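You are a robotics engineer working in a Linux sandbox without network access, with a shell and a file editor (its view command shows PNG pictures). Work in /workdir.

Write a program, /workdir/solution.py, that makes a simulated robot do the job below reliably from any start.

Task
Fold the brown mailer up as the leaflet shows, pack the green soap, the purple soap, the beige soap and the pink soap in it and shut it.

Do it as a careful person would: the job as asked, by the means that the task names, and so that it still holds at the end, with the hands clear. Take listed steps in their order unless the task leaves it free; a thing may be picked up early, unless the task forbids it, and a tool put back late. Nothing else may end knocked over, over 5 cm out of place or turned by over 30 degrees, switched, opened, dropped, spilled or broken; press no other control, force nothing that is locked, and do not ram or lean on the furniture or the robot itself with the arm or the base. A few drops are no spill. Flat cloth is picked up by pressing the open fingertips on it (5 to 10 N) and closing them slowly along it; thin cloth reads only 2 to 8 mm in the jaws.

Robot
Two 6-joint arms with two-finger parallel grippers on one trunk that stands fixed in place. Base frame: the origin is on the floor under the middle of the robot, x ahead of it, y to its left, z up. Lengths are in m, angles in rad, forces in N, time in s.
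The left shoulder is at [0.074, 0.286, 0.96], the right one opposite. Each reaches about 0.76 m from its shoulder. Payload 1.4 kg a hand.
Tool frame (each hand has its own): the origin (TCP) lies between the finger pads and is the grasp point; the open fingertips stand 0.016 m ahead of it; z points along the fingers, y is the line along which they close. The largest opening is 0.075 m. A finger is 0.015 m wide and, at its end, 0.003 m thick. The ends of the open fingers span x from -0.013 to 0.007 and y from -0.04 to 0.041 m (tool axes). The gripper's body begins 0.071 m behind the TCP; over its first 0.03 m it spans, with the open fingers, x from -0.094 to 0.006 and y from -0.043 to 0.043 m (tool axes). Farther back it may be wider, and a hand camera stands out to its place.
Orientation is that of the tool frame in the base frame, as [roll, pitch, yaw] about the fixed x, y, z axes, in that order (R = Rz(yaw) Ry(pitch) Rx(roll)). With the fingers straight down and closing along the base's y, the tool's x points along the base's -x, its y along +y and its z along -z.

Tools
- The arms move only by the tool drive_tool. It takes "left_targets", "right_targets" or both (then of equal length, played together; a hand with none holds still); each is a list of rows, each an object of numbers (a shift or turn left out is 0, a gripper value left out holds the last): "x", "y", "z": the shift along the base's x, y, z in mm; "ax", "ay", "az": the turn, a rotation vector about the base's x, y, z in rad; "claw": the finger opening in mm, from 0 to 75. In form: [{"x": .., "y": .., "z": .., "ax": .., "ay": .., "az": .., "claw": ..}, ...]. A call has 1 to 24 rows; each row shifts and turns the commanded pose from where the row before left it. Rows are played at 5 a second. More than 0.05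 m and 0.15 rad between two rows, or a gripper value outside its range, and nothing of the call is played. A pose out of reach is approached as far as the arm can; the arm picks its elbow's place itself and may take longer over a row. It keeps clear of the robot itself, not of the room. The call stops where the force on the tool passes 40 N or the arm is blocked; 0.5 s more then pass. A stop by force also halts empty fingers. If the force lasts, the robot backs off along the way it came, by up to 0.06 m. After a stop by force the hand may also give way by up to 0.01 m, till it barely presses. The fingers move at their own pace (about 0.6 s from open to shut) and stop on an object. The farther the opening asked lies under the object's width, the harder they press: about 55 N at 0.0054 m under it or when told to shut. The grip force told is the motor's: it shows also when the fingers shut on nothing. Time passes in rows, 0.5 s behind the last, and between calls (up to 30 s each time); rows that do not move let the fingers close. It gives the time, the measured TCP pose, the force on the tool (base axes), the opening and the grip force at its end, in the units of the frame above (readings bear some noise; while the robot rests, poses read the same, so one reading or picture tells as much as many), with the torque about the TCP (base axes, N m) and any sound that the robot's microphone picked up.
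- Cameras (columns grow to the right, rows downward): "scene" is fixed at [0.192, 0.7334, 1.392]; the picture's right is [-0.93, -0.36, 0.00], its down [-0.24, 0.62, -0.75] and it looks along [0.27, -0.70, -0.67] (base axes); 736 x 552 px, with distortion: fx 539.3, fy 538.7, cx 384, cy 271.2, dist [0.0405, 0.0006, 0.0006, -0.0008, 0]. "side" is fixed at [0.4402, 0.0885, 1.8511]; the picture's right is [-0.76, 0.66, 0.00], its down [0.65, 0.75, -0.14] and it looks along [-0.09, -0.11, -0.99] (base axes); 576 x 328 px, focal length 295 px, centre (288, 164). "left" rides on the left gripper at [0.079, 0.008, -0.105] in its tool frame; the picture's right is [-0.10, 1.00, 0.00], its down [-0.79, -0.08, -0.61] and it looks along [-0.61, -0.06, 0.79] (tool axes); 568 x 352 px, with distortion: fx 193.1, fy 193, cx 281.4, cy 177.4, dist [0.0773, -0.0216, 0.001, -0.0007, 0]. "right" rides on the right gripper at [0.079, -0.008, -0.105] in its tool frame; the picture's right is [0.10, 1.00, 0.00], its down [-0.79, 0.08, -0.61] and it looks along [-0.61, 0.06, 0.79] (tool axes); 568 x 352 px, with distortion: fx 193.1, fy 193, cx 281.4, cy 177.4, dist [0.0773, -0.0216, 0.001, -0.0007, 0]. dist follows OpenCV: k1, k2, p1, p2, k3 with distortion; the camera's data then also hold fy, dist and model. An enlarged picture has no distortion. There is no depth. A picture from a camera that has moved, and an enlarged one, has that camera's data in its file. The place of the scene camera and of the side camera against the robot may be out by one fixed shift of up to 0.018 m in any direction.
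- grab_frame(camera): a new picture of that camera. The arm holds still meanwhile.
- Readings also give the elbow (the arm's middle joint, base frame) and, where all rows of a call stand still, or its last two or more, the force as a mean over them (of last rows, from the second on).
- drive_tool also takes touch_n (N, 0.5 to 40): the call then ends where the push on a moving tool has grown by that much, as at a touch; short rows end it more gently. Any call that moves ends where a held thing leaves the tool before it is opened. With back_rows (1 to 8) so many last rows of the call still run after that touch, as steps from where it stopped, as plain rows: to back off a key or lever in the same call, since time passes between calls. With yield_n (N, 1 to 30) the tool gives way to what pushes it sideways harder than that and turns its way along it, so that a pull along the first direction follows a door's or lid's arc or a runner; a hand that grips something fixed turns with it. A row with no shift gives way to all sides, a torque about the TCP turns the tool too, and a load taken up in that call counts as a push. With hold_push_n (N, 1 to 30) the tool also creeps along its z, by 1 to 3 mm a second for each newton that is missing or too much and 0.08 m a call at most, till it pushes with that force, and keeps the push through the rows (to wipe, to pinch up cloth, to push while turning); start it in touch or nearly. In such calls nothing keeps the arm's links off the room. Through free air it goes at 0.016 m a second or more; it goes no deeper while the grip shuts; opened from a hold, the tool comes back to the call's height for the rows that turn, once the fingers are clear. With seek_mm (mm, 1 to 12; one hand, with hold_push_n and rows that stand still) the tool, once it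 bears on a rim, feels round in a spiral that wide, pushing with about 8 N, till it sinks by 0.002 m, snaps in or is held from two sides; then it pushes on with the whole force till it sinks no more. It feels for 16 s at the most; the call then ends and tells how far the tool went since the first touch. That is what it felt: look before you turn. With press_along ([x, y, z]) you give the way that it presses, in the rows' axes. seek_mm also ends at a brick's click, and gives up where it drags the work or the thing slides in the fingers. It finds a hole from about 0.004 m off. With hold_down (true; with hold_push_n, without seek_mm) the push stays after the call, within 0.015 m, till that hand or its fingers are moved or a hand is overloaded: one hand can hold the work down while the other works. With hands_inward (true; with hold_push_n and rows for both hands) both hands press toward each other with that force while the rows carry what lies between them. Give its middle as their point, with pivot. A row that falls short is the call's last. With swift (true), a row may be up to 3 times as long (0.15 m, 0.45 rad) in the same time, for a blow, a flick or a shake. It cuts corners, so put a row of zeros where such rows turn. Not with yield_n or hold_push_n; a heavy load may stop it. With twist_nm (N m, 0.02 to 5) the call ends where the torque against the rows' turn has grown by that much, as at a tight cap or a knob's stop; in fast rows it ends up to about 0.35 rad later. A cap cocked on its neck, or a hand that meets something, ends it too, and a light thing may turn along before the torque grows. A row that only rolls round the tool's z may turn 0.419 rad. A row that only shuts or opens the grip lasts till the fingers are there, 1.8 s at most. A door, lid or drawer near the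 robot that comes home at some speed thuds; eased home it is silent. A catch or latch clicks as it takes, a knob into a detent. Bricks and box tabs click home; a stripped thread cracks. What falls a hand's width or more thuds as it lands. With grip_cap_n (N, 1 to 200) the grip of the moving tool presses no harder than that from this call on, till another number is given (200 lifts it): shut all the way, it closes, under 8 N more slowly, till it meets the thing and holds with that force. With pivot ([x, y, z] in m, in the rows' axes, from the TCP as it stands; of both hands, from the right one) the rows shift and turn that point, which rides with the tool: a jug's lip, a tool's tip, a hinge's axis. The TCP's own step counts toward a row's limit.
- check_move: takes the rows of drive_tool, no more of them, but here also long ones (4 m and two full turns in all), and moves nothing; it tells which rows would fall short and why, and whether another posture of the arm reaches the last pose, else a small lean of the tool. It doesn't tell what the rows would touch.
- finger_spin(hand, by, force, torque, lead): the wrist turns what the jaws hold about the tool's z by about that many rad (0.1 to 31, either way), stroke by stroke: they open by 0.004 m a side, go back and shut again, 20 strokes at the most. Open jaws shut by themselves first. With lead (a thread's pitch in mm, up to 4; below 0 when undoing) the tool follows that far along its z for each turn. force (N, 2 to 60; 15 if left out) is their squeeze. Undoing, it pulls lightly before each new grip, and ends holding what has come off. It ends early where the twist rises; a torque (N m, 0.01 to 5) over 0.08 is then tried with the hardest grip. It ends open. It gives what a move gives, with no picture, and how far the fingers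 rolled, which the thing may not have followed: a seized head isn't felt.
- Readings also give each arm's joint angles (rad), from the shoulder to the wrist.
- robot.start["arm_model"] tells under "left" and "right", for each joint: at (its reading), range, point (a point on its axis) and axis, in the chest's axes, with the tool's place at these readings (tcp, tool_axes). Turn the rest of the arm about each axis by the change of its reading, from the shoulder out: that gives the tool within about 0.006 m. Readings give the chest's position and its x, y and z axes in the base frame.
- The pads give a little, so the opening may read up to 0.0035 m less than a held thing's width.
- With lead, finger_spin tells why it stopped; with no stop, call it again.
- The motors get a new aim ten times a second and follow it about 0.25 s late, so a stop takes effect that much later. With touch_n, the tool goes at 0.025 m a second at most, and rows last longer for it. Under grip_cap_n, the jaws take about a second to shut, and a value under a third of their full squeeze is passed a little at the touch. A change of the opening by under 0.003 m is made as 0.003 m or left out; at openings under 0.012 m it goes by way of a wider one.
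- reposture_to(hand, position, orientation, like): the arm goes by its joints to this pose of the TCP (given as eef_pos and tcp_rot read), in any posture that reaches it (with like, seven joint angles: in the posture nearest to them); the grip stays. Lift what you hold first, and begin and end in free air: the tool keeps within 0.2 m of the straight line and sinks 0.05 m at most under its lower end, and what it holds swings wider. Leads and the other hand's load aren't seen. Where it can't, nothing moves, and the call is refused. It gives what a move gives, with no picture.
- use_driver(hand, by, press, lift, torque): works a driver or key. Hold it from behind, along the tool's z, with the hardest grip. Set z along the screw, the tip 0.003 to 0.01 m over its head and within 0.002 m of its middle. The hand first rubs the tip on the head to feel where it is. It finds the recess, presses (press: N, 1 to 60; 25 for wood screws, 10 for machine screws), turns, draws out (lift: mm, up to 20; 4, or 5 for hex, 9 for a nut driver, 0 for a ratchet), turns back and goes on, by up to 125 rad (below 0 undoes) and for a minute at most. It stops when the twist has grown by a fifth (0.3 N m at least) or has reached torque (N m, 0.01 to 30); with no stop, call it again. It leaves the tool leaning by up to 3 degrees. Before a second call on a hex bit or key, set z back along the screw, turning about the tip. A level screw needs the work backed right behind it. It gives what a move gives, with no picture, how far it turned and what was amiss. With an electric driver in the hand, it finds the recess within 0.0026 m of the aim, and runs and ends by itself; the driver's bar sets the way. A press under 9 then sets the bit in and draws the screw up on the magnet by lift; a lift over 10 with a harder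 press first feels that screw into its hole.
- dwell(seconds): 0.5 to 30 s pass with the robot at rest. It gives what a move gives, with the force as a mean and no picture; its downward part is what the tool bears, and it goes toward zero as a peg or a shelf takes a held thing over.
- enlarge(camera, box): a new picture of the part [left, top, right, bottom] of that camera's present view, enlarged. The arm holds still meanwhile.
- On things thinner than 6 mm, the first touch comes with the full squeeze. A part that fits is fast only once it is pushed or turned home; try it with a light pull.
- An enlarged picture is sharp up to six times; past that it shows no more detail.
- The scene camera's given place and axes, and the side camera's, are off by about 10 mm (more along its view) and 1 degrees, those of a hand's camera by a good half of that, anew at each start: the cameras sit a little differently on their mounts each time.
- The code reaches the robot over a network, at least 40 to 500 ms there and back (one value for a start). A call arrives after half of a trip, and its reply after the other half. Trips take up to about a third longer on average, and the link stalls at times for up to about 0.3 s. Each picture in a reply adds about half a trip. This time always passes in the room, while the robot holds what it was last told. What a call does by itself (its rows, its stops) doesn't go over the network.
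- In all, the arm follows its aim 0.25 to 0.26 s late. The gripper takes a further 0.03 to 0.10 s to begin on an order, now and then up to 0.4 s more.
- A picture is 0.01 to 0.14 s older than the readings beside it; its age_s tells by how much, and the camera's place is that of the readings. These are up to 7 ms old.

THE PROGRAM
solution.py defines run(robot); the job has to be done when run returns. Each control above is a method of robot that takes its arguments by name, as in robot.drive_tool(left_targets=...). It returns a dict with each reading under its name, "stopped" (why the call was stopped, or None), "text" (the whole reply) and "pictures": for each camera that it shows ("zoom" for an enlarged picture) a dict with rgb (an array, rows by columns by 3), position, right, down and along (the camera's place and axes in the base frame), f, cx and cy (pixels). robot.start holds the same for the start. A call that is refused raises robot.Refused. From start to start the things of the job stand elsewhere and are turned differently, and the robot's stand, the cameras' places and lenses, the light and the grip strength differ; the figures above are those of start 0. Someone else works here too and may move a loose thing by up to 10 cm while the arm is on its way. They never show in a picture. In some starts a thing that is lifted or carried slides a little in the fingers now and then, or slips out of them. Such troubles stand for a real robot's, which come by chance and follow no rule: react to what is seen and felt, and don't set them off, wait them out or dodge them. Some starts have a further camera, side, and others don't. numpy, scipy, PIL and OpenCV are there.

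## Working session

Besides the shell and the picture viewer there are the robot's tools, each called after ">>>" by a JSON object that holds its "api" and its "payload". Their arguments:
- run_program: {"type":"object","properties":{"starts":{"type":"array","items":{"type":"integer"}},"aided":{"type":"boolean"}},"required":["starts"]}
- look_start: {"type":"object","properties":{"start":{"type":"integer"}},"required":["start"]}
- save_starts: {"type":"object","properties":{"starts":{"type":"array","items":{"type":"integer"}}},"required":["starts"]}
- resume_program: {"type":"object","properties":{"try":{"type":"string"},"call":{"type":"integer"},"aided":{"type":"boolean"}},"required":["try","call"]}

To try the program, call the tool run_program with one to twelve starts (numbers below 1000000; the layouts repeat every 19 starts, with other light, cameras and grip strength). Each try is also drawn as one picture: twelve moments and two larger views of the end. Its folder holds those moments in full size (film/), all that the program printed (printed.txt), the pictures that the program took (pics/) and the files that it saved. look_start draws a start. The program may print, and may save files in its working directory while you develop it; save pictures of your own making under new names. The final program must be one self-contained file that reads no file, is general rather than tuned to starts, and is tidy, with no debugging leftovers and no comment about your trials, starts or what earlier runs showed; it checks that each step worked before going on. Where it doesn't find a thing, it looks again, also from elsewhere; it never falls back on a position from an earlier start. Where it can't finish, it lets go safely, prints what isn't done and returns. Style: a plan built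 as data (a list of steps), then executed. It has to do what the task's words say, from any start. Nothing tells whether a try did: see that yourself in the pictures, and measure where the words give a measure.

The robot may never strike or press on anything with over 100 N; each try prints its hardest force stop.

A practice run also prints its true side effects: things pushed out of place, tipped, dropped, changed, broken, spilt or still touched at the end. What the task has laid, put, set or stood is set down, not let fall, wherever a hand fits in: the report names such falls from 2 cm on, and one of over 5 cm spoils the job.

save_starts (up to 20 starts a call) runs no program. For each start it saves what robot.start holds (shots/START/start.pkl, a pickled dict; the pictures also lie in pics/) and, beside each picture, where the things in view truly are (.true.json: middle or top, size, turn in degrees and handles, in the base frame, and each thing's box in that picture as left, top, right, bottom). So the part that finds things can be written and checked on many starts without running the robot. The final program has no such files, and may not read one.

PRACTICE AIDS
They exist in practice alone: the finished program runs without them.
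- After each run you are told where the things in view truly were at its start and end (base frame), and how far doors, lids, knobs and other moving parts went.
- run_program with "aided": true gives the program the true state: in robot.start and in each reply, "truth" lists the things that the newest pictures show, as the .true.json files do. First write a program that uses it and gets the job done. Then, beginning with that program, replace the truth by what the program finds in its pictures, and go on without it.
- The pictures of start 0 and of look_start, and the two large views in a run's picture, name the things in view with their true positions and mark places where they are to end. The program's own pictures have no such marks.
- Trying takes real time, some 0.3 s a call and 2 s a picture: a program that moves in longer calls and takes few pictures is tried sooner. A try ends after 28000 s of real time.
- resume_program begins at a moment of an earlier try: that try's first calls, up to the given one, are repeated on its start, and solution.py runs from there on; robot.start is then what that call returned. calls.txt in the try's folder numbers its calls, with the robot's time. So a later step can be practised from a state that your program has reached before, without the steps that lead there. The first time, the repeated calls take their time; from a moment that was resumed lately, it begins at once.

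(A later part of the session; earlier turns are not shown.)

```bash
cd /workdir; cat dev/pack.py dev/fake.py dev/dry.py dev/lib.py dev/ed.py
```

```text
# ---------------------------------------------------------------- packing

class Slot(NamedTuple):
    """A soap's place in the mailer, where the fingertips lie on it (mm), and the leans that keep the hand off the lid."""

    place: tuple
    tips: tuple
    leans: tuple


class Load(NamedTuple):
    """A soap in a hand; its poses are turned so that the fingers close along their x."""

    name: str
    turn: float
    held: np.ndarray
    origin: np.ndarray
    goal: np.ndarray    # where it is to lie, if not in the mailer


SLOTS = dict(zip(SOAP_TINTS, [Slot((x, 26, 11), (0, -11, 0), (39, 42)) for x in (-32, 32)]
                 + [Slot((x, -19, 11), (0, -5, -2), (21, 18, 24)) for x in (-32, 32)]))
SOAP_GRIP, SOAP_ROOM, SOAP_SQUEEZE, SOAP_LET_GO = 20, 14 * MM, 8 * MM, 6 * MM
SOAP_VIEWPOINTS = np.array([(0.3, 0, -0.9), (0.4, 0.6, -0.7), (0.4, -0.6, -0.7), (0.75, 0, -0.65)])


def span(turn):
    return np.abs(rot(EZ * turn) @ SOAP)[0]


class Packer(Worker):
    """The ways in which the hands find the soaps and put them in the mailer."""

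    def note_soaps(self, sight, name):
        """Take this soap's place from the picture, and those of the others on the tray that aren't known yet."""
        self.soaps[name] = pose = find_soap(sight, name, self.soaps[name])
        if pose is not None and np.all(np.abs(apply(inv(self.tracker.box()), pose[:3, 3])[:2]) < (0.055, 0.04)):
            self.packed.add(name)
        for other in (other for other, known in self.soaps.items() if known is None and other != name):
            pose = find_soap(sight, other, None)
            if pose is not None and norm(MAP[self.tray] - pose[:3, 3]).min() < 0.03:
                self.soaps[other] = pose

    def seek(self, name):
        """Look for the soap where it was last, then on the tray, in the mailer and between the two."""
        box, tray, last = self.tracker.box(), MAP[self.tray].mean(0), self.soaps[name]
        for way in SOAP_VIEWPOINTS:
            for target in ([] if last is None else [last[:3, 3]]) + [tray, box[:3, 3], (tray + box[:3, 3]) / 2]:
                inside = norm(target - box[:3, 3]) < 0.07
                sight = self.sight(self.watch(list(self.arms.values()), target, way + inside * (0.6 * box[:3, 1] - EZ), 0.24))
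                self.tracker.update([sight])
                self.note_soaps(sight, name)
                if self.soaps[name] is not None:
                    return
        raise Trouble(f"the {name} is nowhere to be seen")

    def putting(self, name, goal, held):
        """Tool poses that take the soap, so held, from above its goal down onto it."""
        if goal is None:
            x, y, z = SLOTS[name].place
            way = self.tracker.box() @ frame(p=np.array([(x, -25, 80), (x, y - 6, z + 22), (x, y - 5, z + 4), (x, y, z)]) * MM)
        else:
            way = shifted(goal, np.outer([60, 22, 4, 0], EZ) * MM)
        return [pose @ inv(held) for pose in way]

    def moving(self, name, turn, tips, leans, goal=None):
        """The stroke that takes the soap, with the fingertips at this place on it, and sets it down."""
        def course(turns):
            local = frame(turns, np.array(tips) * MM - turns @ TIP)
            taken = self.soaps[name] @ frame(rot(EZ * turn)) @ local
            return [shifted(taken, 0.055 * EZ), taken, *self.putting(name, goal, inv(local))], -turns[..., 2, 2]
        turns = np.array([rot(EX * lean * DEG) @ axes(-EZ, -EY) for lean in leans])
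        scenes = [self.mailer_cloud()] * 3 + [NOTHING] * 3
        return Stroke(course, turns, scenes, [span(turn) + SOAP_ROOM] * 2 + [span(turn)] * 4, (name, turn, goal))

    def packing(self, name):
        """Pick the soap up, in a grip that also suits its place in the mailer."""
        return Job([self.moving(name, turn, *SLOTS[name][1:]) for turn in (0, np.pi)], self.take)

    def shifting(self, name):
        """Pick the soap up, to lay it on the nearest free part of the tray, turned so that it can be packed from there."""
        others = [pose[:3, 3] for each, pose in self.soaps.items() if pose is not None and each != name] + [NOTHING[0]]
        free = without(MAP[ndimage.binary_erosion(self.tray, iterations=8)] * [1, 1, 0] + ON_TRAY * EZ, others, 0.07)
        strokes = []
        for place in free[np.argsort(norm(free - SHOULDER["right"]))[:1]]:
            outward = np.arctan2(*(place - SHOULDER["right"])[1::-1]) - np.pi / 2
            strokes += [self.moving(name, turn * DEG, (0, 0, -2), range(0, 49, 6), frame(rot(EZ * (outward + aside * DEG)), place))
                        for turn in (0, 90, 180, 270) for aside in ((55, -55) if turn % 180 else (0,))]
        return Job(strokes, self.take)

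    def take(self, work):
        arm, (name, turn, goal) = work.arm, work.stroke.about
        self.travel(arm, work.poses()[0], span(turn) + SOAP_ROOM)
        for _ in range(3):
            self.soaps[name], _ = fit_soap(self.sight(arm), name, self.soaps[name], NEARBY)
            if self.soaps[name] is None:
                raise Trouble(f"the {name} isn't where it was")
            off = norm(work.poses()[0][:3, 3] - arm.aim[:3, 3])
            self.move(arm, work.poses()[0], settle=1, within=2 * MM)
            if off < 8 * MM:
                break
        (arm.way_out, taken), origin = work.poses()[:2], self.soaps[name] @ frame(rot(EZ * turn))
        self.move(arm, shifted(taken, 0.022 * EZ), pace=0.01, settle=1, within=2 * MM)
        self.move(arm, taken, pace=0.008, settle=1)
        self.probe(arm, f'at soap miss{arm.miss() / MM}')
        for _ in range(2):
            self.set_claw(arm, span(turn) - SOAP_SQUEEZE, grip_cap_n=SOAP_GRIP)
        self.soaps[name] = None
        if abs(arm.opening + MM - span(turn)) > 4 * MM:
            self.set_claw(arm, span(turn) + SOAP_ROOM)
            raise Trouble(f"the fingers missed the {name}")
        arm.load = Load(name, turn, inv(taken) @ origin, origin, goal)
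        self.leave(arm, shifted(taken, 0.07 * EZ))

    def put(self, arm):
        """Carry the held soap to its goal, see how it sits in the fingers, and set it down."""
        name, turn, held, _, goal = arm.load
        self.travel(arm, self.putting(name, goal, held)[0], arm.claw)
        sight = self.look(arm) if goal is None else self.sight(arm)
        if arm.opening < span(turn) - 5 * MM:
            arm.load = None
            raise Trouble(f"the {name} has slipped out")
        sight.hidden[:], expected = 0, arm.pose() @ held
        seen, _ = fit_soap(sight, name, expected @ frame(rot(-EZ * turn)), IN_HAND)
        slid = 0 if seen is None else seen[:3, 3] - expected[:3, 3]
        print('   slid', None if seen is None else (self.tracker.box()[:3, :3].T @ slid / MM, rotvec((inv(expected) @ seen)[:3, :3]) / DEG))
        poses = shifted(np.array(self.putting(name, goal, held)), -slid)
        self.move(arm, poses[0], settle=1, within=2 * MM)
        self.move(arm, poses[1], pace=0.01, settle=2, within=2 * MM)
        self.move(arm, poses[2:], [0 * EZ, -3 * EZ], pace=0.005)
        self.probe(arm, f'put miss{arm.miss() / MM}')
        if arm.miss()[2] > 9 * MM:
            self.move(arm, poses[1::-1])
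            raise Trouble(f"something is in the way of the {name}")
        self.set_claw(arm, span(turn) + SOAP_LET_GO)
        arm.load, self.soaps[name] = None, shifted(poses[-1], slid) @ held @ frame(rot(-EZ * turn))
        self.move(arm, poses[1::-1])
        self.tracker.doubt(3 * MM)

    def pack(self, station, name):
        """Take the soap a step on its way into the mailer, and see where it lies then."""
        if not any(arm.load for arm in self.arms.values()):
            if self.soaps[name] is None:
                return self.seek(name)
            try:
                self.work(station, lambda: self.packing(name))
            except OutOfReach:
                self.work(None, lambda: self.shifting(name))
        self.put(next(arm for arm in self.arms.values() if arm.load))
        self.seek(name)

    def recover(self):
        if self.tray is not None:
            self.survey()

    def retire(self):
        """Set down what is still held, and take the hands away."""
        for arm in self.arms.values():
            with contextlib.suppress(Trouble, self.robot.Refused):
                self.let_go()
                if arm.load:
                    arm.load = arm.load._replace(goal=arm.load.origin)
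                    self.put(arm)
                self.park(arm)
# offline dry run: perfect arms, folds follow the first guess
import sys,os,time; sys.path.insert(0,'/workdir/dev'); os.environ.setdefault('MODS','kin cam blank body arm track table bench skills place pack plan')
from lib import *
import copy,json,traceback
np.set_printoptions(precision=1)
def truth(s):
    t={}
    for f in glob.glob(f'/workdir/shots/{s}/**/*.true.json',recursive=True): t.update({x['name']:x for x in json.load(open(f))['things']})
    return t
class R:
    class Refused(Exception): pass
class Fake(Packer):
    quiet=False; robot=R; log=''
    def play(self,arm,orders,claws,**o):
        arm.order=orders[-1]; arm.claw=float(np.clip(np.ravel(claws)[-1],0,0.075)); arm.opening=max(arm.claw,0.0017)+0.007*(o.get('grip_cap_n')==SOAP_GRIP or bool(arm.load))
        q=arm.solve(arm.aim); arm.q=q-arm.give(q,arm.order); arm.reading=chain(arm.hand,arm.q)[0]
        self.rows=getattr(self,'rows',0)+len(orders)+5; self.heard=['click']*2
    def call(self,*a,**k): return {}
    def probe(self,*a): pass
    def look(self,arm): return self.sight(arm)
    def sight(self,arm):
        class S: hidden=np.zeros(1)
        return S
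    def note_soaps(self,sight,name):
        if self.soaps[name] is None:
            for n in SOAP_TINTS: self.soaps[n]=frame(rot(EZ*self.true[n]['yaw']*DEG),self.true[n]['centre'])
        if np.all(np.abs(apply(inv(self.tracker.box()),self.soaps[name][:3,3])[:2])<(0.055,0.04)): self.packed.add(name)
    def do(self,way):
        c=way.work; self.log+=f" {way.job.perform.__qualname__.split('.')[1][:5]}:{c.arm.hand[0]}{c.score:.1f}"
        super().do(way)
        if 'carry' in way.job.perform.__qualname__: self.log+=f"{np.round(self.tracker.place*[100,100,1/DEG]).astype(int)}"
        if self.tracker.folds[FRONT]>70*DEG: self.tracker.folds[FRONT]=max(self.tracker.folds[FRONT],85*DEG)
fit_soap=lambda sight,name,pose,spread:(pose,1)
def fake(run,step,start=None):
    s=pickle.load(open(sorted(glob.glob(f'/workdir/runs/{run}'+('*' if start is None else f'_start{start}')))[0]+f'/state{step:02d}.pkl','rb'))
    b=Fake.__new__(Fake); b.heard=[]; b.arms={h:Arm.__new__(Arm) for h in HANDS}; b.tracker=Tracker.__new__(Tracker); b.tracker.arms=b.arms
    for h,a in b.arms.items():
        a.load=a.way_out=a.anchor=None; a.__dict__.update({k:v for k,v in s['arms'][h].items() if k!='holds'})
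        if a.load: a.load=Load(*a.load)
    b.tracker.locked=np.arange(17)==0; b.tracker.update=lambda *a: True; b.tracker.__dict__.update(s['tracker']); b.tracker.adopt(b.tracker.state)
    b.swung=set(); b.fixed,b.tray,b.soaps,b.packed,b.clicks,b.edge=NOTHING,None,dict.fromkeys(SOAP_TINTS),set(),dict.fromkeys(SIDES,0),0.2; b.__dict__.update(s['bench'])
    b.true=truth((start if start is not None else 11)%19); return b
def layout(s):
    b=fake('055',6); t=b.true=truth(s); m=t['brown mailer']; b.tracker.locked[1:]=False; b.tracker.folds[:]=0; b.tracker.place[:]=*m['centre'][:2],m['yaw']*DEG
    so=[t[n] for n in SOAP_TINTS]; mid=np.mean([s['centre'] for s in so],0); yaw=np.angle(np.mean([np.exp(1j*s['yaw']*DEG) for s in so]))
    b.tray=(np.abs((MAP-mid)@rot(EZ*yaw))[...,:2]<(0.088,0.083)).all(-1); c=b.mailer_cloud(); b.edge=c[:,0].min()
    leaf=apply(on_table(max(b.edge+0.41,c[:,0].max()+0.02),m['centre'][1]-0.12,0),[(LEAFLET_LEAN*up,y,up) for up in np.arange(0,0.3,0.012) for y in np.arange(-0.26,0.26,0.01)])
    b.fixed=np.vstack([leaf,rim_of(b.tray)+0.008*EZ])
    for h,a in b.arms.items(): a.aim=frame(axes(-EZ,-EX),(0.4,0.2*SIDE_OF[h],1.0)); b.play(a,[a.solve(a.aim)],0.07)
    return b
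def once(act):
    def f(b):
        if b.stuck: raise Trouble('again')
        try: act(b)
        except OutOfReach: b.stuck=1; raise
    return f
Fake.stuck=0
def dry(b,first=1,last=99):
    import io,contextlib
    for k,step in list(enumerate(PLAN))[first:last]:
        b.log=''; t0=time.time(); o=io.StringIO()
        with contextlib.redirect_stdout(o): ok=carry_out(b,step._replace(act=once(step.act)))
        tr=set(l.split(': ')[-1] for l in o.getvalue().splitlines() if 'slid' not in l)
        print(f'{k}'+b.log+(f' ({time.time()-t0:.0f}s)' if time.time()-t0>8 else '')+(f' !{tr}' if tr else ''),end=' | ',flush=True)
        if not ok: print('FAILED',step.what,b.tracker.place*[100,100,1/DEG]); return False
    print('ok'); return True
def why(b,strokes,other=None):
    for st in strokes:
        poses,merit=st.course(st.turns); poses=np.array(poses); ok=np.nonzero(merit>-5)[0]
        if len(ok)>600: ok=ok[np.argsort(-merit[ok])[:600]]
        poses=poses[:,ok]; o=f'{getattr(st.about,"point",getattr(st.about,"tips",np.zeros(3)))[:2]/MM} n{len(ok)}'
        for arm in b.arms.values():
            free=leeway(arm.solve(poses)).min(0)>0.07
            tr=trunk_gap(apply(arm.strained(poses[1:],-st.press*EZ),shape(st.openings[-1]).hull)).min((0,2))>0.025
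            cl=np.array([clearance(arm,at,op,np.vstack([sc,b.things]+([] if other is None else [other]))) for at,op,sc in zip(poses,st.openings,st.scenes)])
            m=free&tr
            o+=f' | {arm.hand[0]} reach{free.sum()} +trunk{m.sum()} clear{(cl.min(0)>=1).sum()} best{cl.min(0).max():.1f} both{(m&(cl.min(0)>=1)).sum()}'+(f' {cl[:,m][:,cl[:,m].min(0).argmax()]}' if m.any() else '')
        print(o)
exec(open('/workdir/dev/fake.py').read())
for s in map(int,sys.argv[1:]):
    print(f'L{s}: ',end=''); dry(layout(s))
import sys,glob,pickle,numpy as np,cv2,os
from PIL import Image
from scipy.optimize import least_squares
from scipy import ndimage
np.set_printoptions(suppress=True,linewidth=200,precision=2)
for _f in os.environ.get('MODS','kin cam').split(): exec(compile(open(f'/workdir/dev/{_f}.py').read(),f'/workdir/dev/{_f}.py','exec'))
rad,deg=np.radians,np.degrees
def load(f):
    d=pickle.load(open(f[:-4]+'.pkl','rb')); d['pic']['rgb']=np.array(Image.open(f[:-4]+'.png').convert('RGB')); d['name']=f; return d
def reading(r,h): return frame(Rot.from_euler('xyz',r[h+'_tcp_rot']).as_matrix(),r[h+'_eef_pos'])
def montage(ims,out='/tmp/m.png',cols=3):
    h=max(i.shape[0] for i in ims); w=max(i.shape[1] for i in ims); W=np.zeros((h*((len(ims)+cols-1)//cols),w*cols,3),np.uint8)
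    for k,i in enumerate(ims): W[k//cols*h:k//cols*h+i.shape[0],k%cols*w:k%cols*w+i.shape[1]]=np.clip(i,0,255)
    Image.fromarray(W).save(out)
def shot(f):
    d=pickle.load(open(f,'rb')); d['pic']['rgb']=cv2.imdecode(d['rgb'],1); return d
def sub(f,*pairs):
    f='/workdir/dev/'+f; s=open(f).read()
    for a,b in zip(pairs[::2],pairs[1::2]):
        assert a in s,(f,a)
        s=s.replace(a,b)
    open(f,'w').write(s)
def between(f,a,b,new):
    f='/workdir/dev/'+f; s=open(f).read(); i=s.index(a); j=s.index(b,i+1) if b else len(s)
    open(f,'w').write(s[:i]+new+s[j:])
```

```bash
cd /workdir; cat dev/kin.py dev/body.py
```

```text
import contextlib
import functools
from typing import Callable, NamedTuple

import cv2
import numpy as np
from scipy import ndimage
from scipy.optimize import least_squares
from scipy.sparse.csgraph import dijkstra
from scipy.spatial import ConvexHull, cKDTree
from scipy.spatial.transform import Rotation as Rot

MM, DEG = 0.001, np.pi / 180
TABLE = 0.74
HANDS = ("left", "right")
OTHER = {"left": "right", "right": "left"}
EX, EY, EZ = np.eye(3)
NOTHING = np.array([[0, 0, -9.0]])


class Trouble(Exception):
    """A step can't be done as things stand."""


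class OutOfReach(Trouble):
    """There is no place at which the hands could do a job."""


# ---------------------------------------------------------------- geometry

def rot(vector):
    return Rot.from_rotvec(vector).as_matrix()


def rotvec(matrix):
    return Rot.from_matrix(matrix).as_rotvec()


def norm(v):
    return np.linalg.norm(v, axis=-1)


def unit(v):
    v = np.asarray(v, float)
    return v / np.maximum(norm(v), 1e-12)[..., None]


def wrapped(angle, period=2 * np.pi):
    return (angle + period / 2) % period - period / 2


def frame(R=np.eye(3), p=(0, 0, 0)):
    R, p = np.asarray(R), np.asarray(p)
    T = np.zeros(np.broadcast_shapes(R.shape[:-2], p.shape[:-1]) + (4, 4))
    T[..., :3, :3], T[..., :3, 3], T[..., 3, 3] = R, p, 1
    return T


def turned(R, v):
    return (R @ np.asarray(v, float)[..., None])[..., 0]


def inv(T):
    back = np.swapaxes(T[..., :3, :3], -1, -2)
    return frame(back, -turned(back, T[..., :3, 3]))


def apply(T, points):
    """The points (one, or rows of them) moved by each of the motions T."""
    points = np.asarray(points, T.dtype)
    shift = T[..., :3, 3] if points.ndim == 1 else T[..., None, :3, 3]
    return points @ np.swapaxes(T[..., :3, :3], -1, -2) + shift


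def about(point, axis, angle):
    """The motion that turns by angle about the line through point along axis."""
    R = rot(np.asarray(axis, float) * angle)
    return frame(R, point - R @ point)


def shifted(T, d):
    return frame(T[..., :3, :3], T[..., :3, 3] + d)


def blend(A, B, t):
    return frame(rot(t * rotvec(B[:3, :3] @ A[:3, :3].T)) @ A[:3, :3], A[:3, 3] + t * (B[:3, 3] - A[:3, 3]))


def axes(z, x):
    """Tool axes with the fingers along z and the camera side as near to x as can be."""
    z = unit(z)
    x = unit(np.asarray(x, float) - np.dot(x, z) * z)
    return np.column_stack([x, np.cross(z, x), z])


def on_table(x, y, yaw, z=TABLE + MM):
    return frame(rot(EZ * yaw), (x, y, z))


def yaw_of(T):
    return np.arctan2(T[1, 0], T[0, 0])


# ---------------------------------------------------------------- the arms

SHOULDER = {"left": np.array([0.06, 0.3, 0.96]), "right": np.array([0.06, -0.3, 0.96])}
UPPER, FORE, FORE_BEND = 0.264, np.hypot(0.245, 0.06), np.arctan2(0.06, 0.245)
LIMITS = np.array([[-2.58, 2.58], [-1.536, 2.059], [0.035, 3.054], [-1.536, 1.536], [-1.536, 1.536], [-2.059, 2.059]])
TIP = np.array([0, 0, 0.016])


def joints(hand, T):
    """Joint angles (elbow up) for tool poses T; out of reach, the elbow is straight."""
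    x, z = T[..., :3, 0], T[..., :3, 2]
    w = T[..., :3, 3] - 0.044 * x - 0.1663 * z - SHOULDER[hand]
    q1 = np.arctan2(w[..., 1], w[..., 0])
    c, s = np.cos(q1), np.sin(q1)
    zr, zt = z[..., 0] * c + z[..., 1] * s, z[..., 1] * c - z[..., 0] * s
    xr, xt = x[..., 0] * c + x[..., 1] * s, x[..., 1] * c - x[..., 0] * s
    pitch, q5 = np.arctan2(-zr, -z[..., 2]), np.arcsin(np.clip(zt, -1, 1))
    r = np.hypot(w[..., 0], w[..., 1]) + 0.074 * np.sin(pitch) - 0.02
    h = w[..., 2] + 0.074 * np.cos(pitch)
    bend = np.arccos(np.clip((r * r + h * h - UPPER ** 2 - FORE ** 2) / (2 * UPPER * FORE), -1, 1))
    q2 = np.arctan2(r, h) - np.arctan2(FORE * np.sin(bend), UPPER + FORE * np.cos(bend))
    q3 = bend + FORE_BEND
    q6 = np.arctan2(xt / np.maximum(np.cos(q5), 1e-9), x[..., 2] * np.sin(pitch) - xr * np.cos(pitch))
    return np.stack([q1, q2, q3, pitch + np.pi - q2 - q3, q5, q6], -1)


def leeway(q):
    """The least angle by which a joint stays off its stop, or the elbow off being stretched."""
    return np.minimum(np.minimum(q - LIMITS[:, 0], LIMITS[:, 1] - q).min(-1), 0.5 * (q[..., 2] - FORE_BEND - 0.25))


def chain(hand, q):
    """Tool poses for joint angles q, with a point on each joint's axis and those axes."""
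    a1, a2, a3, a4, a5, a6 = np.moveaxis(np.asarray(q)[..., None], -2, 0)
    out, side = np.cos(a1) * EX + np.sin(a1) * EY, np.cos(a1) * EY - np.sin(a1) * EX

    def way(angle):
        return np.sin(angle) * out + np.cos(angle) * EZ
    p1 = SHOULDER[hand] + 0 * out
    p2 = p1 + 0.02 * out
    p3 = p2 + UPPER * way(a2)
    p4 = p3 + FORE * way(a2 + a3 - FORE_BEND)
    down, ahead = way(a2 + a3 + a4), way(a2 + a3 + a4 - np.pi / 2)
    p5 = p4 + 0.074 * down
    z, y = np.cos(a5) * down + np.sin(a5) * side, np.cos(a5) * side - np.sin(a5) * down
    x, y = np.sin(a6) * y - np.cos(a6) * ahead, np.cos(a6) * y + np.sin(a6) * ahead
    T = frame(np.stack([x, y, z], -1), p5 + 0.044 * x + 0.1663 * z)
    return T, np.stack([p1, p2, p3, p4, p5, p5], -2), np.stack([EZ + 0 * out, side, side, side, ahead, z], -2)


def torques(hand, q, force):
    """The joint torques with which the fingertips push with this force."""
    T, points, ways = chain(hand, q)
    return turned(np.cross(ways, apply(T, TIP)[..., None, :] - points), force)


def weight(hand, q):
    """The torques that the arm's own weight puts on its joints."""
    T, p, ways = chain(hand, q)
    parts = [((p[1] + p[2]) / 2, 1.4, 2), ((p[2] + p[3]) / 2, 1.0, 3), (p[3], 0.4, 3), (p[4], 0.35, 4),
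             (apply(T, [-0.035, 0, -0.1]), 0.8, 6)]
    return sum((np.cross(at - p, -9.81 * mass * EZ) * ways).sum(1) * (np.arange(6) < borne_by) for at, mass, borne_by in parts)


# ---------------------------------------------------------------- the room that an arm takes up

GRID_START, GRID_END, CELL = np.array([-140, 0, -250]), np.array([160, 120, 62]), 2
PAD_Z, PAD_THICKNESS = np.array([-48, -12, 19]), np.array([22.5, 7.45, 1.97])
BALL = np.array([[x, y, z] for x in (-1, 0, 1) for y in (-1, 0, 1) for z in (-1, 0, 1) if x or y or z], float)
LINK_RADIUS = 0.072


class Shape:
    """The hand at one opening (mm), as a grid of distances and as points on its skin."""

    def __init__(self, opening):
        x, y, z = np.ogrid[tuple(slice(a, b, CELL) for a, b in zip(GRID_START, GRID_END))]
        half, deep = opening / 2, (x >= -94) & (x <= 6)
        solid = ((x <= 6) & (x >= -5 - 0.92 * (16 - z)) & (z <= 16) & (z >= -56) & (y >= half - 1)
                 & (y <= half + np.interp(z, PAD_Z, PAD_THICKNESS)))
        solid |= deep & (z >= -80) & (z <= -48) & (y <= half + 33)
        solid |= deep & (z >= -94) & (z <= -70) & (y <= 44)
        solid |= (np.hypot(x + 44, y) <= 30) & (z <= -90) & (z >= -200)
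        solid |= (x >= -94) & (x <= 80) & (np.hypot(y, z + 116) <= 18)
        solid |= np.hypot(np.hypot(x - 87, y - 6), z + 120) <= 26
        gap = np.minimum(ndimage.distance_transform_edt(~solid) * CELL, 40) * MM
        wanted = np.clip(np.hypot(np.hypot(x, y - half), z - 16), 20, 80) * 0.1 * MM
        self.gap, self.share = gap.astype(np.float16), (gap / wanted).astype(np.float16)
        self.share[gap >= 40 * MM] = 5
        cells = np.argwhere(solid & ~ndimage.binary_erosion(solid))
        skin = (cells * CELL + GRID_START) * MM
        skin = np.vstack([skin, skin * [1, -1, 1]])
        self.skin = thinned(skin, 10 * MM)
        self.hull = thinned(skin[ConvexHull(skin).vertices], 4 * MM)
        self.hull_wanted = wanted[tuple(self.cells(self.hull).T)]
        self.behind_tips = self.hull[:, 2] < 0

    @staticmethod
    def cells(points):
        p = points * np.float32(1 / MM / CELL)
        p[..., 1] = np.abs(p[..., 1])
        return np.clip(p + np.float32(0.5 - GRID_START / CELL), 0, (GRID_END - GRID_START) // CELL - 1).astype(np.int16)


@functools.cache
def shape_at(opening):
    return Shape(opening)


def shape(opening):
    return shape_at(4 * round(opening / MM / 4))


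def thinned(points, cell):
    return points[np.unique(np.round(points / cell), axis=0, return_index=True)[1]]


def link_balls(hand, q):
    """The middles of balls that cover the arm from its elbow to its wrist."""
    _, p, ways = chain(hand, q)
    elbow, wrist, last = p[..., 2, :], p[..., 3, :], p[..., 4, :]
    along = [elbow + t * (wrist - elbow) for t in np.linspace(0, 1, 6)]
    motor = [wrist + t * (last - wrist) + ahead * ways[..., 4, :] for t, ahead in ((0.3, 0.04), (0.8, 0.06), (1, 0))]
    return np.stack(along + motor, -2)


def trunk_gap(p):
    bar = np.hypot(np.maximum(p[..., 0] - 0.15, 0), np.maximum(p[..., 2] - 0.855, 0))
    column = np.hypot(p[..., 0] - 0.06, np.abs(p[..., 1]) - 0.3) - 0.065
    return np.minimum(np.minimum(bar, column), p[..., 0] - 0.06)


def clearance(arm, poses, opening, cloud, working=True, floor=TABLE):
    """How clear the arm is of the cloud, the table and the trunk at each pose: in m or, for a working hand,
    as a multiple of a margin that dwindles toward the fingertips."""
    hand = shape(opening)
    grid, wanted, margin = (hand.share, hand.hull_wanted, 8 * MM) if working else (hand.gap, 1, 1)
    hull = apply(poses, hand.hull)
    height = np.where(hand.behind_tips | (not working), hull[..., 2] - floor, 1)
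    least = (np.minimum(height, trunk_gap(hull)) / wanted).min(1)
    balls = link_balls(arm.hand, arm.solve(poses))
    links = np.hstack([cKDTree(cloud).query(balls, distance_upper_bound=0.1)[0], trunk_gap(balls[:, -3:]) + 0.034])
    least = np.minimum(least, (links.min(1) - LINK_RADIUS) / margin)
    for i in range(0, len(poses), 64):
        some = poses[i:i + 64]
        middle = some[:, :3, 3].mean(0)
        near = cloud[norm(cloud - middle) < 0.27 + norm(some[:, :3, 3] - middle).max()]
        cells = hand.cells(apply(inv(some).astype(np.float32), near))
        least[i:i + 64] = np.minimum(least[i:i + 64], grid[cells[..., 0], cells[..., 1], cells[..., 2]].min(1, initial=5))
    return least


def arm_cloud(arm, poses, openings):
    """Points on the arm's skin at these poses."""
    balls = link_balls(arm.hand, arm.solve(poses))[..., None, :] + LINK_RADIUS * unit(BALL)
    hands = [apply(pose, shape(opening).skin) for pose, opening in zip(poses, np.broadcast_to(openings, len(poses)))]
    return thinned(np.vstack([*hands, balls.reshape(-1, 3)]), 10 * MM)


def route(arm, goal, opening, things, other):
    """Poses that take the hand to the goal through free air, found on a lazily checked road map."""
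    def between(a, b):
        return np.linspace(a, b, 2 + int(norm((a - b) * reach) / 0.012))

    def gaps(qs):
        at = arm.placed(qs)
        return np.minimum(clearance(arm, at, opening, things, False), 0.7 * clearance(arm, at, opening, other, False, 0))

    reach = np.array([0.45, 0.45, 0.4, 0.26, 0.19, 0.11])
    ends = np.array([arm.solve(arm.aim), arm.solve(goal)])
    at_ends = gaps(ends)
    random = np.random.default_rng(0)
    mixed = np.clip(random.uniform(-0.5, 1.5, (400, 1)) + random.normal(0, 0.15, (400, 6)), 0, 1)
    poses = arm.placed(ends[0] + mixed * (ends[1] - ends[0]))
    nodes = arm.solve(shifted(poses, (random.normal(0, 0.06, (400, 3)) + 0.1 * EZ) * random.uniform(0.2, 1.4, (400, 1))))
    nodes = nodes[leeway(nodes) > 0.05]
    nodes = np.vstack([ends, nodes[gaps(nodes) > 0.022][:120]])
    cost = norm((nodes[:, None] - nodes) * reach) + 0.03
    checked = set()
    for _ in range(400):
        far, came = dijkstra(cost, indices=1, return_predecessors=True)
        if far[0] > 50:
            break
        way = [0]
        while way[-1] != 1:
            way.append(came[way[-1]])
        for a, b in (leg for leg in zip(way, way[1:]) if leg not in checked):
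            qs = between(nodes[a], nodes[b])
            allowed = (0.8 * at_ends - MM + 0.08 * norm((qs[:, None] - ends) * reach)).min(1)
            if np.any(gaps(qs) < np.minimum(allowed, 0.022)):
                cost[a, b] = cost[b, a] = 100
                break
            checked.add((a, b))
        else:
            return list(arm.placed(np.vstack([between(nodes[a], nodes[b])[1:] for a, b in zip(way, way[1:])])))
    raise Trouble(f"no free way for the {arm.hand} hand")
```

```bash
cd /workdir; cat dev/arm.py dev/debug.py dev/blank.py
```

```text
# ---------------------------------------------------------------- soft joints

STIFFNESS = np.array([80, 80, 80, 10, 10, 10.0])
FRICTION_LAG = np.array([7, 19, 18, 21, 15, 14]) * 1e-3
FLEX = np.array([0.2, 0.6, 0.6, 4.6, 2.7, 0.8]) * 1e-3
PLAY = np.array([3.1, 1.6, 1.1, 0.8, 1.5, 0.7]) * 1e-3
STAND, ZEROS, LEFTOVER, ERRORS = slice(0, 5), slice(5, 11), slice(11, 17), 17
ERROR_MEAN = np.r_[0, 0, 0, 0, -20, 0, 3, 5, -5, -4, -4, np.zeros(6)] * 1e-3
ERROR_SPREAD = np.r_[8, 4, 4, 5, 8, 8, 12, 10, 50, 20, 40, 0.8, 0.8, 0.8, 5, 5, 5] * 1e-3
TOOL_SHIFT = frame(p=(-0.5 * MM, 0, -1.4 * MM))
ROW = ("x", "y", "z", "ax", "ay", "az", "claw")
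MOUNTS = {"left": frame(rot([-0.495, -0.548, 1.601]), (0.079, 0.008, -0.1045)),
          "right": frame(rot([-0.533, -0.485, 1.415]), (0.079, -0.008, -0.1045))}


class Arm:
    """One arm: what it reads, what it was told, and where its hand truly is by the errors found so far."""

    def __init__(self, hand, reply):
        self.hand, self.errors, self.mount, self.card_tint = hand, ERROR_MEAN.copy(), MOUNTS[hand], None
        self.read(reply)
        self.told_mount = inv(self.reading) @ View(reply["pictures"][hand]).pose
        self.order, self.way, self.force = self.q, np.zeros(6), np.zeros(3)
        self.lag = {1: FRICTION_LAG.copy(), -1: FRICTION_LAG.copy()}
        self.claw, self.aim = self.opening, self.pose()
        self.way_out = None     # while it is at the card: a pose to draw back to
        self.anchor = None      # while it holds the mailer: where its fingertips were at first
        self.load = None

    @property
    def holds(self):
        return self.anchor is not None

    def read(self, reply):
        self.opening = reply[self.hand + "_gripper_width"]
        self.reads(frame(Rot.from_euler("xyz", reply[self.hand + "_tcp_rot"]).as_matrix(), reply[self.hand + "_eef_pos"]))

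    def reads(self, pose):
        self.reading, self.q = pose, joints(self.hand, pose)

    def stand(self, errors):
        return shifted(about(SHOULDER[self.hand], [*errors[3:5], 0], 1), errors[:3])

    def placed(self, q, errors=None):
        """True hand poses for joint readings, without the give under load."""
        errors = self.errors if errors is None else errors
        return self.stand(errors) @ chain(self.hand, q + errors[ZEROS])[0] @ nudge(TOOL_SHIFT, errors[LEFTOVER])

    def solve(self, poses):
        nominal = inv(self.stand(self.errors)) @ poses @ inv(nudge(TOOL_SHIFT, self.errors[LEFTOVER]))
        return joints(self.hand, nominal) - self.errors[ZEROS]

    def give(self, q, order):
        load = weight(self.hand, q) - (order - q) * STIFFNESS
        return FLEX * load + PLAY * np.tanh(load / (STIFFNESS * 0.003))

    def pose(self):
        return self.placed(self.q + self.give(self.q, self.order))

    def lags(self, way):
        return np.where(way > 0, self.lag[1], self.lag[-1]) * way

    def spring(self, q, force):
        return torques(self.hand, q, force) / STIFFNESS

    def strained(self, poses, forces):
        """Where the hand is told to go, for it to push with these forces at these poses."""
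        q = self.solve(poses)
        return self.placed(q + self.spring(q, forces))

    def orders(self, poses, forces):
        """Joint orders that lead through the poses with these pushes, ahead of the joints' friction."""
        held, out = self.q, []
        for goal, force in zip(self.solve(np.array(poses)), forces):
            spring = self.spring(goal, force)
            goal = goal - self.give(goal, goal + spring + self.lags(self.way))
            self.way = np.where(np.abs(goal - held) > 0.002, np.sign(goal - held), self.way)
            held = np.where((goal - held) * self.way > 0, goal, held)
            out.append(goal + spring + self.lags(self.way))
        self.aim, self.force = poses[-1], forces[-1]
        return out

    def correction(self):
        """An order that takes the hand the rest of the way to its aim."""
        goal = self.solve(self.aim) - self.give(self.q, self.order)
        short, spring = goal - self.q, self.spring(self.q, self.force)
        spent = self.order - self.q - spring
        moving = np.abs(short) > 0.0012 * np.array([1, 1, 1, 1.5, 2, 4])
        self.way = np.where(moving, np.sign(short), self.way)
        lag = np.where(spent * self.way > 0.7 * FRICTION_LAG, spent, self.lags(self.way))
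        return np.where(moving, goal + lag, self.q + 0.7 * spent) + spring

    def learn_lags(self, before):
        """Take the friction of the joints that have just moved through free air from how far they trail."""
        trail = np.clip((self.order - self.q) * self.way, 0.3 * FRICTION_LAG, 2.5 * FRICTION_LAG)
        for way, lag in self.lag.items():
            lag += np.where((self.way == way) & ((self.q - before) * way > 0.03), 0.5 * (trail - lag), 0)

    def miss(self):
        return apply(self.pose(), TIP) - apply(self.aim, TIP)

    def gave(self):
        """How far a holding hand has been pushed aside."""
        return (apply(self.reading, TIP) - self.anchor) * [1, 1, 0] if self.holds else np.zeros(3)

    def effort(self):
        """The push at the fingertips that the motors' effort stands for, friction included."""
        lever = self.spring(self.q, np.eye(3)).T
        return np.linalg.lstsq(lever / FRICTION_LAG[:, None], (self.order - self.q) / FRICTION_LAG, rcond=None)[0]


class Driver:
    """Moves the arms through the robot's tools."""

    def __init__(self, robot):
        self.robot, self.heard = robot, []
        self.arms = {hand: Arm(hand, robot.start) for hand in HANDS}

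    def other(self, arm):
        return self.arms[OTHER[arm.hand]]

    def shoot(self, arm):
        view = View(self.call("grab_frame", camera=arm.hand)["pictures"][arm.hand])
        arm.reads(view.pose @ inv(arm.told_mount))
        return view

    def call(self, tool, **arguments):
        reply = getattr(self.robot, tool)(**arguments)
        self.heard += str(reply.get("heard", "")).replace(",", " ").split()
        for arm in self.arms.values():
            if arm.hand + "_eef_pos" in reply:
                arm.read(reply)
        return reply

    def restart(self, arm):
        """Make the arm's order known again, where it stands."""
        here = arm.reading
        self.call("reposture_to", hand=arm.hand, position=here[:3, 3].tolist(),
                  orientation=Rot.from_matrix(here[:3, :3]).as_euler("xyz").tolist())
        arm.order, arm.force = joints(arm.hand, here), np.zeros(3)
        arm.aim = arm.pose()

    def play(self, arm, orders, claws, **options):
        """Play a list of joint orders, each with its opening."""
        poses = chain(arm.hand, np.array([arm.order, *orders]))[0]
        steps = np.hstack([np.diff(poses[:, :3, 3], axis=0) / MM, rotvec(poses[1:, :3, :3] @ inv(poses[:-1])[:, :3, :3])])
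        parts = 1 + np.maximum(norm(steps[:, :3]) / 49, norm(steps[:, 3:]) / 0.148).astype(int)
        table = np.column_stack([steps / parts[:, None], np.clip(np.broadcast_to(claws, len(orders)) / MM, 0, 75)])
        rows = [dict(zip(ROW, row)) for row in np.repeat(table, parts, 0).tolist()]
        arm.order, arm.claw = orders[-1], table[-1, -1] * MM
        for i in range(0, len(rows), 24):
            reply = self.call("drive_tool", **{arm.hand + "_targets": rows[i:i + 24]}, **options)
            if reply["stopped"] or "out of reach" in reply["text"]:
                for each in self.arms.values():
                    self.restart(each)
                raise Trouble(reply["stopped"] or "the arm fell short")

    def move(self, arm, poses, force=(0, 0, 0), pace=0.012, settle=0, within=MM, claws=None, **options):
        """Lead the hand through the poses, pace m a row, with its push and opening at the end or at each pose."""
        poses = [arm.aim] + list(np.reshape(poses, (-1, 4, 4)))
        forces = np.vstack([arm.force, np.broadcast_to(force, (len(poses) - 1, 3))])
        claws = np.r_[arm.claw, np.broadcast_to(arm.claw if claws is None else claws, len(poses) - 1)]
        rows = [max(norm(b[:3, 3] - a[:3, 3]) / pace, norm(rotvec(b[:3, :3] @ a[:3, :3].T)) / min(8 * pace, 0.13), 1e-3)
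                for a, b in zip(poses, poses[1:])]
        clock = np.r_[0, np.cumsum(np.max([rows, norm(np.diff(forces, axis=0)) / 8, np.abs(np.diff(claws)) / pace], 0))]
        at = np.interp(np.r_[np.linspace(0, clock[-1], int(clock[-1]) + 2)[1:], clock[-1]], clock, np.arange(len(poses)))
        legs = np.minimum(at.astype(int), len(poses) - 2)
        forces = forces[legs] + (at - legs)[:, None] * (forces[legs + 1] - forces[legs])
        orders = arm.orders([blend(poses[i], poses[i + 1], t - i) for i, t in zip(legs, at)], forces)
        self.play(arm, orders, np.interp(at, np.arange(len(poses)), claws), **options)
        self.settle(arm, settle, within)

    def settle(self, arm, times, within=MM):
        for _ in range(times):
            if norm(arm.miss()) > within:
                self.play(arm, [arm.correction()] * 2, arm.claw)

    def set_claw(self, arm, opening, **options):
        self.play(arm, [arm.order] * 3, opening, **options)


# ================================================================ DEV ONLY
import pickle, base64, zlib, time, traceback, copy, builtins
from PIL import Image
np.set_printoptions(suppress=True, linewidth=200, precision=1)
class DBG: fresh = {}; calls = 0; truth = {}; time = 0; folds = {}; place = None; cams = {}; grip = {}; probes = 1; states = 0; brief = ''; step = 0; stop = 99
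LOG = open('log.txt', 'w', buffering=1)
def print(*a): builtins.print(*a, file=LOG)
def short(n): return ''.join(w[0] for w in n.split()) + {'wall top': 'T', 'wing': 'g', 'lid': 'id'}.get(n.split(' ', 1)[-1], '')
_call = Driver.call
def call(self, tool, **kw):
    r = _call(self, tool, **kw); DBG.calls += 1; DBG.time = r.get('time', DBG.time)
    for t in r.get('truth') or []:
        DBG.truth[t['name']] = t
    if tool != 'grab_frame': DBG.fresh = {}
    DBG.fresh.update({t['name'][13:].replace('lid wing', 'wing'): t['now'] for t in r.get('truth') or [] if 'now' in t})
    for k, v in r.items():
        if tool != 'check_move' and ((k == 'stopped' and v) or any(w in k for w in ('reach', 'sound', 'hear', 'short', 'micro'))): print(f'   !! c{DBG.calls} {k}: {str(v)[:110]}')
    DBG.reply = r; DBG.grip.update({h: r[h + '_grasp_force'] for h in HANDS if h + '_grasp_force' in r})
    if r.get('stopped'): print('   ', [(h[0], apply(a.pose(), TIP) / MM, r[h + '_ft_force']) for h, a in self.arms.items()])
    for h, a in self.arms.items():
        if tool == 'drive_tool' and h + '_targets' in kw and norm(r[h + '_ft_force']) > 30: print(f'   ! c{DBG.calls} {h} ft', r[h + '_ft_force'], 'mine', a.effort())
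    return r
Driver.call = call
def snapshot(b):
    t = b.tracker
    return copy.deepcopy(dict(arms={h: dict(a.__dict__, load=a.load and tuple(a.load)) for h, a in b.arms.items()}, tracker={k: v for k, v in t.__dict__.items() if k != 'arms'}))
def restore(b, s):
    for h, a in b.arms.items():
        a.card_tint = a.load = a.way_out = a.anchor = None; a.__dict__.update({k: v for k, v in copy.deepcopy(s['arms'][h]).items() if k != 'holds'})
        if a.load: a.load = Load(*a.load)
    b.tracker.locked = np.arange(17) == 0; b.tracker.__dict__.update(copy.deepcopy(s['tracker'])); b.tracker.adopt(b.tracker.state)
_shoot = Bench.shoot
def shoot(self, arm):
    v = _shoot(self, arm); r = DBG.reply
    pickle.dump(dict(pic={k: x for k, x in r['pictures'][arm.hand].items() if k != 'rgb'}, rgb=cv2.imencode('.png', r['pictures'][arm.hand]['rgb'])[1], hand=arm.hand, state=snapshot(self), truth=r.get('truth'), r={k: x for k, x in r.items() if k not in ('pictures', 'truth')}), open(f'c{DBG.calls:04d}_{arm.hand}.pkl', 'wb'))
    return v
Bench.shoot = shoot
def folds_text(b):
    o = ''
    for i, n in enumerate(BLANK.names):
        a, t = b.tracker.folds[i] / DEG, DBG.fresh.get(n)
        if i and (abs(a - DBG.folds.get(n, (0, 0))[0]) > 2.5 or (t is not None and abs(t - DBG.folds.get(n, (0, 0))[1]) > 2.5)):
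            o += f' {short(n)}={a:.0f}' + (f'({t:.0f})' if t is not None else ''); DBG.folds[n] = (a, t if t is not None else a)
    m = DBG.truth.get('brown mailer')
    p = (round(m['centre'][0] * 1e3), round(m['centre'][1] * 1e3), round(m['centre'][2] * 1e3) - 741, round(m['yaw']), m['tilt']) if m else tuple(np.round(b.tracker.place * [1e3, 1e3, 1 / DEG]).astype(int).tolist())
    if DBG.place is None or np.abs(np.subtract(p, DBG.place)).max() > 2:
        o += ' M' + str(p).replace(' ', ''); DBG.place = p
    return o
_update = Tracker.update
def update(self, sights, creases=None):
    arm = sights[-1].arm
    if len(sights) > 1: pickle.dump(creases, open(f'g{DBG.calls:04d}.pkl', 'wb'))
    p0 = apply(inv(self.box()) @ arm.pose(), TIP); q = _update(self, sights, creases); p1 = apply(inv(self.box()) @ arm.pose(), TIP)
    print(f'  c{DBG.calls} ' + ('survey' if len(sights) > 1 else f'look {arm.hand[0]}') + f' {self.share:.2f} d{norm(p1 - p0) / MM:.1f}' + folds_text(DBG.bench))
    return q
Tracker.update = update
def describe(b, c):
    R = b.tracker.box()[:3, :3].T @ c.poses()[0][:3, :3]
    return f'{c.arm.hand[0]} s{c.score:.1f} z{np.round(R[:, 2] * 10).astype(int)} x{np.round(R[:, 0] * 10).astype(int)}'
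_do = Bench.do
def do(self, way):
    name = way.job.perform.__qualname__.split('.')[1]; DBG.brief += name[0]
    print(f'  c{DBG.calls} {name} at{np.round(self.tracker.place * [1e3, 1e3, 1 / DEG]).astype(int)}', describe(self, way.work), '| hold ' + describe(self, way.hold) if way.hold else '')
    return _do(self, way)
Bench.do = do
def probe(b, arm, tag=''):
    if DBG.probes: b.shoot(arm)
    T = inv(b.tracker.box()) @ arm.pose()
    print(f'  c{DBG.calls} . {tag} tip{apply(T, TIP) / MM} w{arm.opening / MM:.1f} g{DBG.grip.get(arm.hand, 0):.0f} F{np.round(b.tracker.box()[:3, :3].T @ arm.effort()).astype(int)}' + folds_text(b))
Bench.probe = probe
def zoom(b, tag, cam='scene', half=0.16, p=None):
    if cam not in DBG.cams: DBG.cams[cam] = b.call('grab_frame', camera=cam)['pictures'][cam]
    c = DBG.cams[cam]; d = (b.tracker.box()[:3, 3] + [0, 0, 0.05] if p is None else p) - c['position']; z = d @ c['along']
    u = c['cx'] + c['f'] * d @ c['right'] / z; v = c['cy'] + c['f'] * d @ c['down'] / z; H, W = c['rgb'].shape[:2]; h = half * c['f'] / z; w = h * W / H
    r = b.call('enlarge', camera=cam, box=[int(max(0, u - w)), int(max(0, v - h)), int(min(W, u + w)), int(min(H, v + h))])
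    Image.fromarray(r['pictures']['zoom']['rgb']).save(f'z{DBG.calls:04d}_{tag}.png'); print(f'  c{DBG.calls} zoom {tag}' + folds_text(b))
def save_state(b, k):
    s = snapshot(b)
    s['bench'] = {n: v for n, v in b.__dict__.items() if n not in ('robot', 'arms', 'tracker')}
    s['calls'] = DBG.calls; s['step'] = k
    pickle.dump(s, open(f'state{DBG.states:02d}.pkl', 'wb')); DBG.states += 1
def run(robot):
    t0 = time.time(); first = 0
    if STATE:
        b = Packer.__new__(Packer); b.robot = robot; b.heard = []; b.arms = {h: Arm.__new__(Arm) for h in HANDS}; b.tracker = Tracker.__new__(Tracker); b.tracker.arms = b.arms
        b.swung = set(); b.fixed, b.tray, b.soaps, b.packed, b.clicks, b.edge = NOTHING, None, dict.fromkeys(SOAP_TINTS), set(), dict.fromkeys(SIDES, 0), 0.2
        s = pickle.loads(zlib.decompress(base64.b64decode(STATE))); restore(b, s); b.__dict__.update(s['bench']); first = s['step']; DBG.calls = s['calls']
    else: b = Packer(robot)
    DBG.bench = b; ok = True
    for t in robot.start.get('truth') or []: DBG.truth[t['name']] = t
    try:
        for k, step in list(enumerate(PLAN))[first:DBG.stop]:
            def act(b):
                print(f'== {k} s{DBG.states} c{DBG.calls} t{DBG.time:.0f} real{time.time() - t0:.0f} cpu{time.process_time():.0f}', step.what); save_state(b, k)
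                try: step.act(b)
                except Exception: DBG.brief += '!'; raise
            DBG.brief += f' {k}'
            ok = carry_out(b, step._replace(act=act))
            if not ok: break
        print(f'== {k + ok} s{DBG.states} c{DBG.calls} end'); save_state(b, k + ok)
        if DBG.stop == 99: b.retire()
    except Exception:
        ok = False; print(traceback.format_exc()); DBG.brief += ' CRASH ' + traceback.format_exc().splitlines()[-1][:100]
    builtins.print('OK' if ok else 'FAIL', f't{DBG.time:.0f} real{time.time() - t0:.0f}', DBG.brief)



# ---------------------------------------------------------------- the mailer

HALF_CARD = 1 * MM
SIDES = {"right": 1, "left": -1}
ENDS = {"back": 1, "front": -1}
SLOT = [(79.1, 17.8), (83.3, 17.8), (83.3, 41.5), (79.1, 41.5)]


def mirrored(half):
    """A panel's outline from its half at x > 0."""
    return half + [(-x, y) for x, y in half[::-1]]


def cut_panels():
    """The flat blank in mm, x to its right, y to its lid: name -> (parent, crease point, outward way, outline)."""
    arc = np.linspace(0, np.pi / 2, 6)
    notch = [(11 * np.cos(a), -108.3 + 11 * np.sin(a)) for a in arc[:-1]]
    corner = [(49.8 + 23 * np.cos(a), 241.6 + 23 * np.sin(a)) for a in arc]
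    panels = {
        "base": (None, None, None, mirrored([(87.1, -56.2), (87.1, 56.2)])),
        "front wall": ("base", (0, -56.2), (0, -1), mirrored([(84, -56.2), (84, -108.3)] + notch)),
        "back wall": ("base", (0, 56.2), (0, 1), mirrored([(84, 56.2), (84, 108.3)])),
        "lid": ("back wall", (0, 108.3), (0, 1), mirrored([(76.8, 108.3), (76.8, 217.6)])),
        "tuck flap": ("lid", (0, 217.6), (0, 1), mirrored([(72.8, 217.6)] + corner)),
    }
    ear = [(84, 58.8), (132, 58.8), (136, 62.8), (136, 90.8), (112, 104.8), (84, 106.3)]
    wing = [(76.8, 110.8), (84, 112.3), (91, 115.7), (98, 122.1), (105.8, 131.5), (113.7, 144.4), (120.7, 157.3),
            (120.7, 196.8), (76.8, 212.1)]
    inner = [(145.5, 53.6), (195.3, 50.5), (195.3, 40.5), (197.7, 38.5), (197.7, 21), (195.3, 19)]
    for side, s in SIDES.items():
        def add(name, parent, half, both=False, end=1):
            points = half + [(x, -y) for x, y in half[::-1]] if both else half
            panels[f"{side} {name}"] = (parent, (s * half[0][0], 0), (s, 0), [(s * x, end * y) for x, y in points])
        for end, e in ENDS.items():
            add(f"{end} ear", f"{end} wall", ear, end=e)
        add("outer wall", "base", [(87.1, 57), (139.5, 57)], True)
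        add("wall top", f"{side} outer wall", [(139.5, 54), (145.5, 53.6)], True)
        add("inner wall", f"{side} wall top", inner, True)
        add("wing", "lid", wing)
    return panels


class Blank:
    """The blank's shape: its panels and creases, with points on the panels' rims and faces."""

    def __init__(self):
        panels = cut_panels()
        self.names = list(panels)
        self.index = {name: i for i, name in enumerate(self.names)}
        self.parent = [self.index.get(p[0], -2) for p in panels.values()]
        self.crease = np.array([[*(p[1] or (0, 0)), 0] for p in panels.values()]) * MM
        self.outward = np.array([[*(p[2] or (1, 0)), 0] for p in panels.values()], float)
        self.axis = np.cross(self.outward, EZ)
        self.carries = np.eye(len(panels), dtype=bool)
        for i, parent in list(enumerate(self.parent))[1:]:
            self.carries[:, i] |= self.carries[:, parent]
        self.outline = [np.array([[x, y, 0] for x, y in p[3]]) * MM for p in panels.values()]
        slots = [np.array([[s * x, e * y, 0] for x, y in SLOT]) * MM for s in (1, -1) for e in (1, -1)]
        self.map = np.full((1200, 1200), -1, np.int16)
        rim = []
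        for i, outline in list(enumerate(self.outline)) + [(-1, slot) for slot in slots]:
            cv2.fillPoly(self.map, [np.round((outline[:, :2] * 2000 + 600) * 16).astype(np.int32)], i, shift=4)
            after = np.roll(outline, -1, 0)
            turn = np.sign(np.cross(outline, after)[:, 2].sum() * (i + 0.5))
            for a, b in zip(outline, after):
                count = int(norm(b - a) / (4 * MM) + 0.3)
                rim += [(a + (k + 0.5) / count * (b - a), np.cross(unit(b - a), EZ) * turn, max(i, 0)) for k in range(count)]
        self.points, self.normals, self.owner = map(np.array, zip(*rim))
        self.beyond = self.panel_at(self.points + self.normals * 0.9 * MM)
        self.at_root = self.beyond == np.take(self.parent, self.owner)
        self.hinged = np.bincount(self.owner, self.at_root) * 4 * MM
        rims = [np.vstack([np.linspace(a, b, 1 + int(norm(b - a) / 0.02), endpoint=False) for a, b in zip(outline, np.roll(outline, -1, 0))])
                for outline in self.outline]
        self.rim, self.rim_ends = np.vstack(rims), np.cumsum([len(rim) for rim in rims])[:-1]
        self.rim_owner = np.repeat(np.arange(len(rims)), [len(rim) for rim in rims])
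        grid = np.stack(np.meshgrid(np.arange(-200, 201, 8), np.arange(-108, 270, 8), [0]), -1).reshape(-1, 3) * MM
        self.face = grid[self.panel_at(grid) >= 0]
        self.skin = np.vstack([self.points, self.face])
        self.skin_owner = np.r_[self.owner, self.panel_at(self.face)]

    def panel_at(self, flat):
        cell = np.clip(np.round(flat[..., :2] * 2000 + 600), 0, 1199).astype(int)
        return self.map[cell[..., 1], cell[..., 0]]

    def frames(self, pose, angles):
        """For each panel, the motion from the flat drawing to its place."""
        R = rot(self.axis * angles[:, None])
        out = frame(R, self.crease - turned(R, self.crease))
        out[0] = pose
        for i in range(1, len(out)):
            out[i] = out[self.parent[i]] @ out[i]
        return out

    def hinges(self, frames):
        """A point on each crease, and each crease's direction."""
        return turned(frames[:, :3, :3], self.crease) + frames[:, :3, 3], turned(frames[:, :3, :3], self.axis)

    def cloud(self, frames):
        T = frames[self.skin_owner]
        return turned(T[:, :3, :3], self.skin) + T[:, :3, 3]


BLANK = Blank()
```

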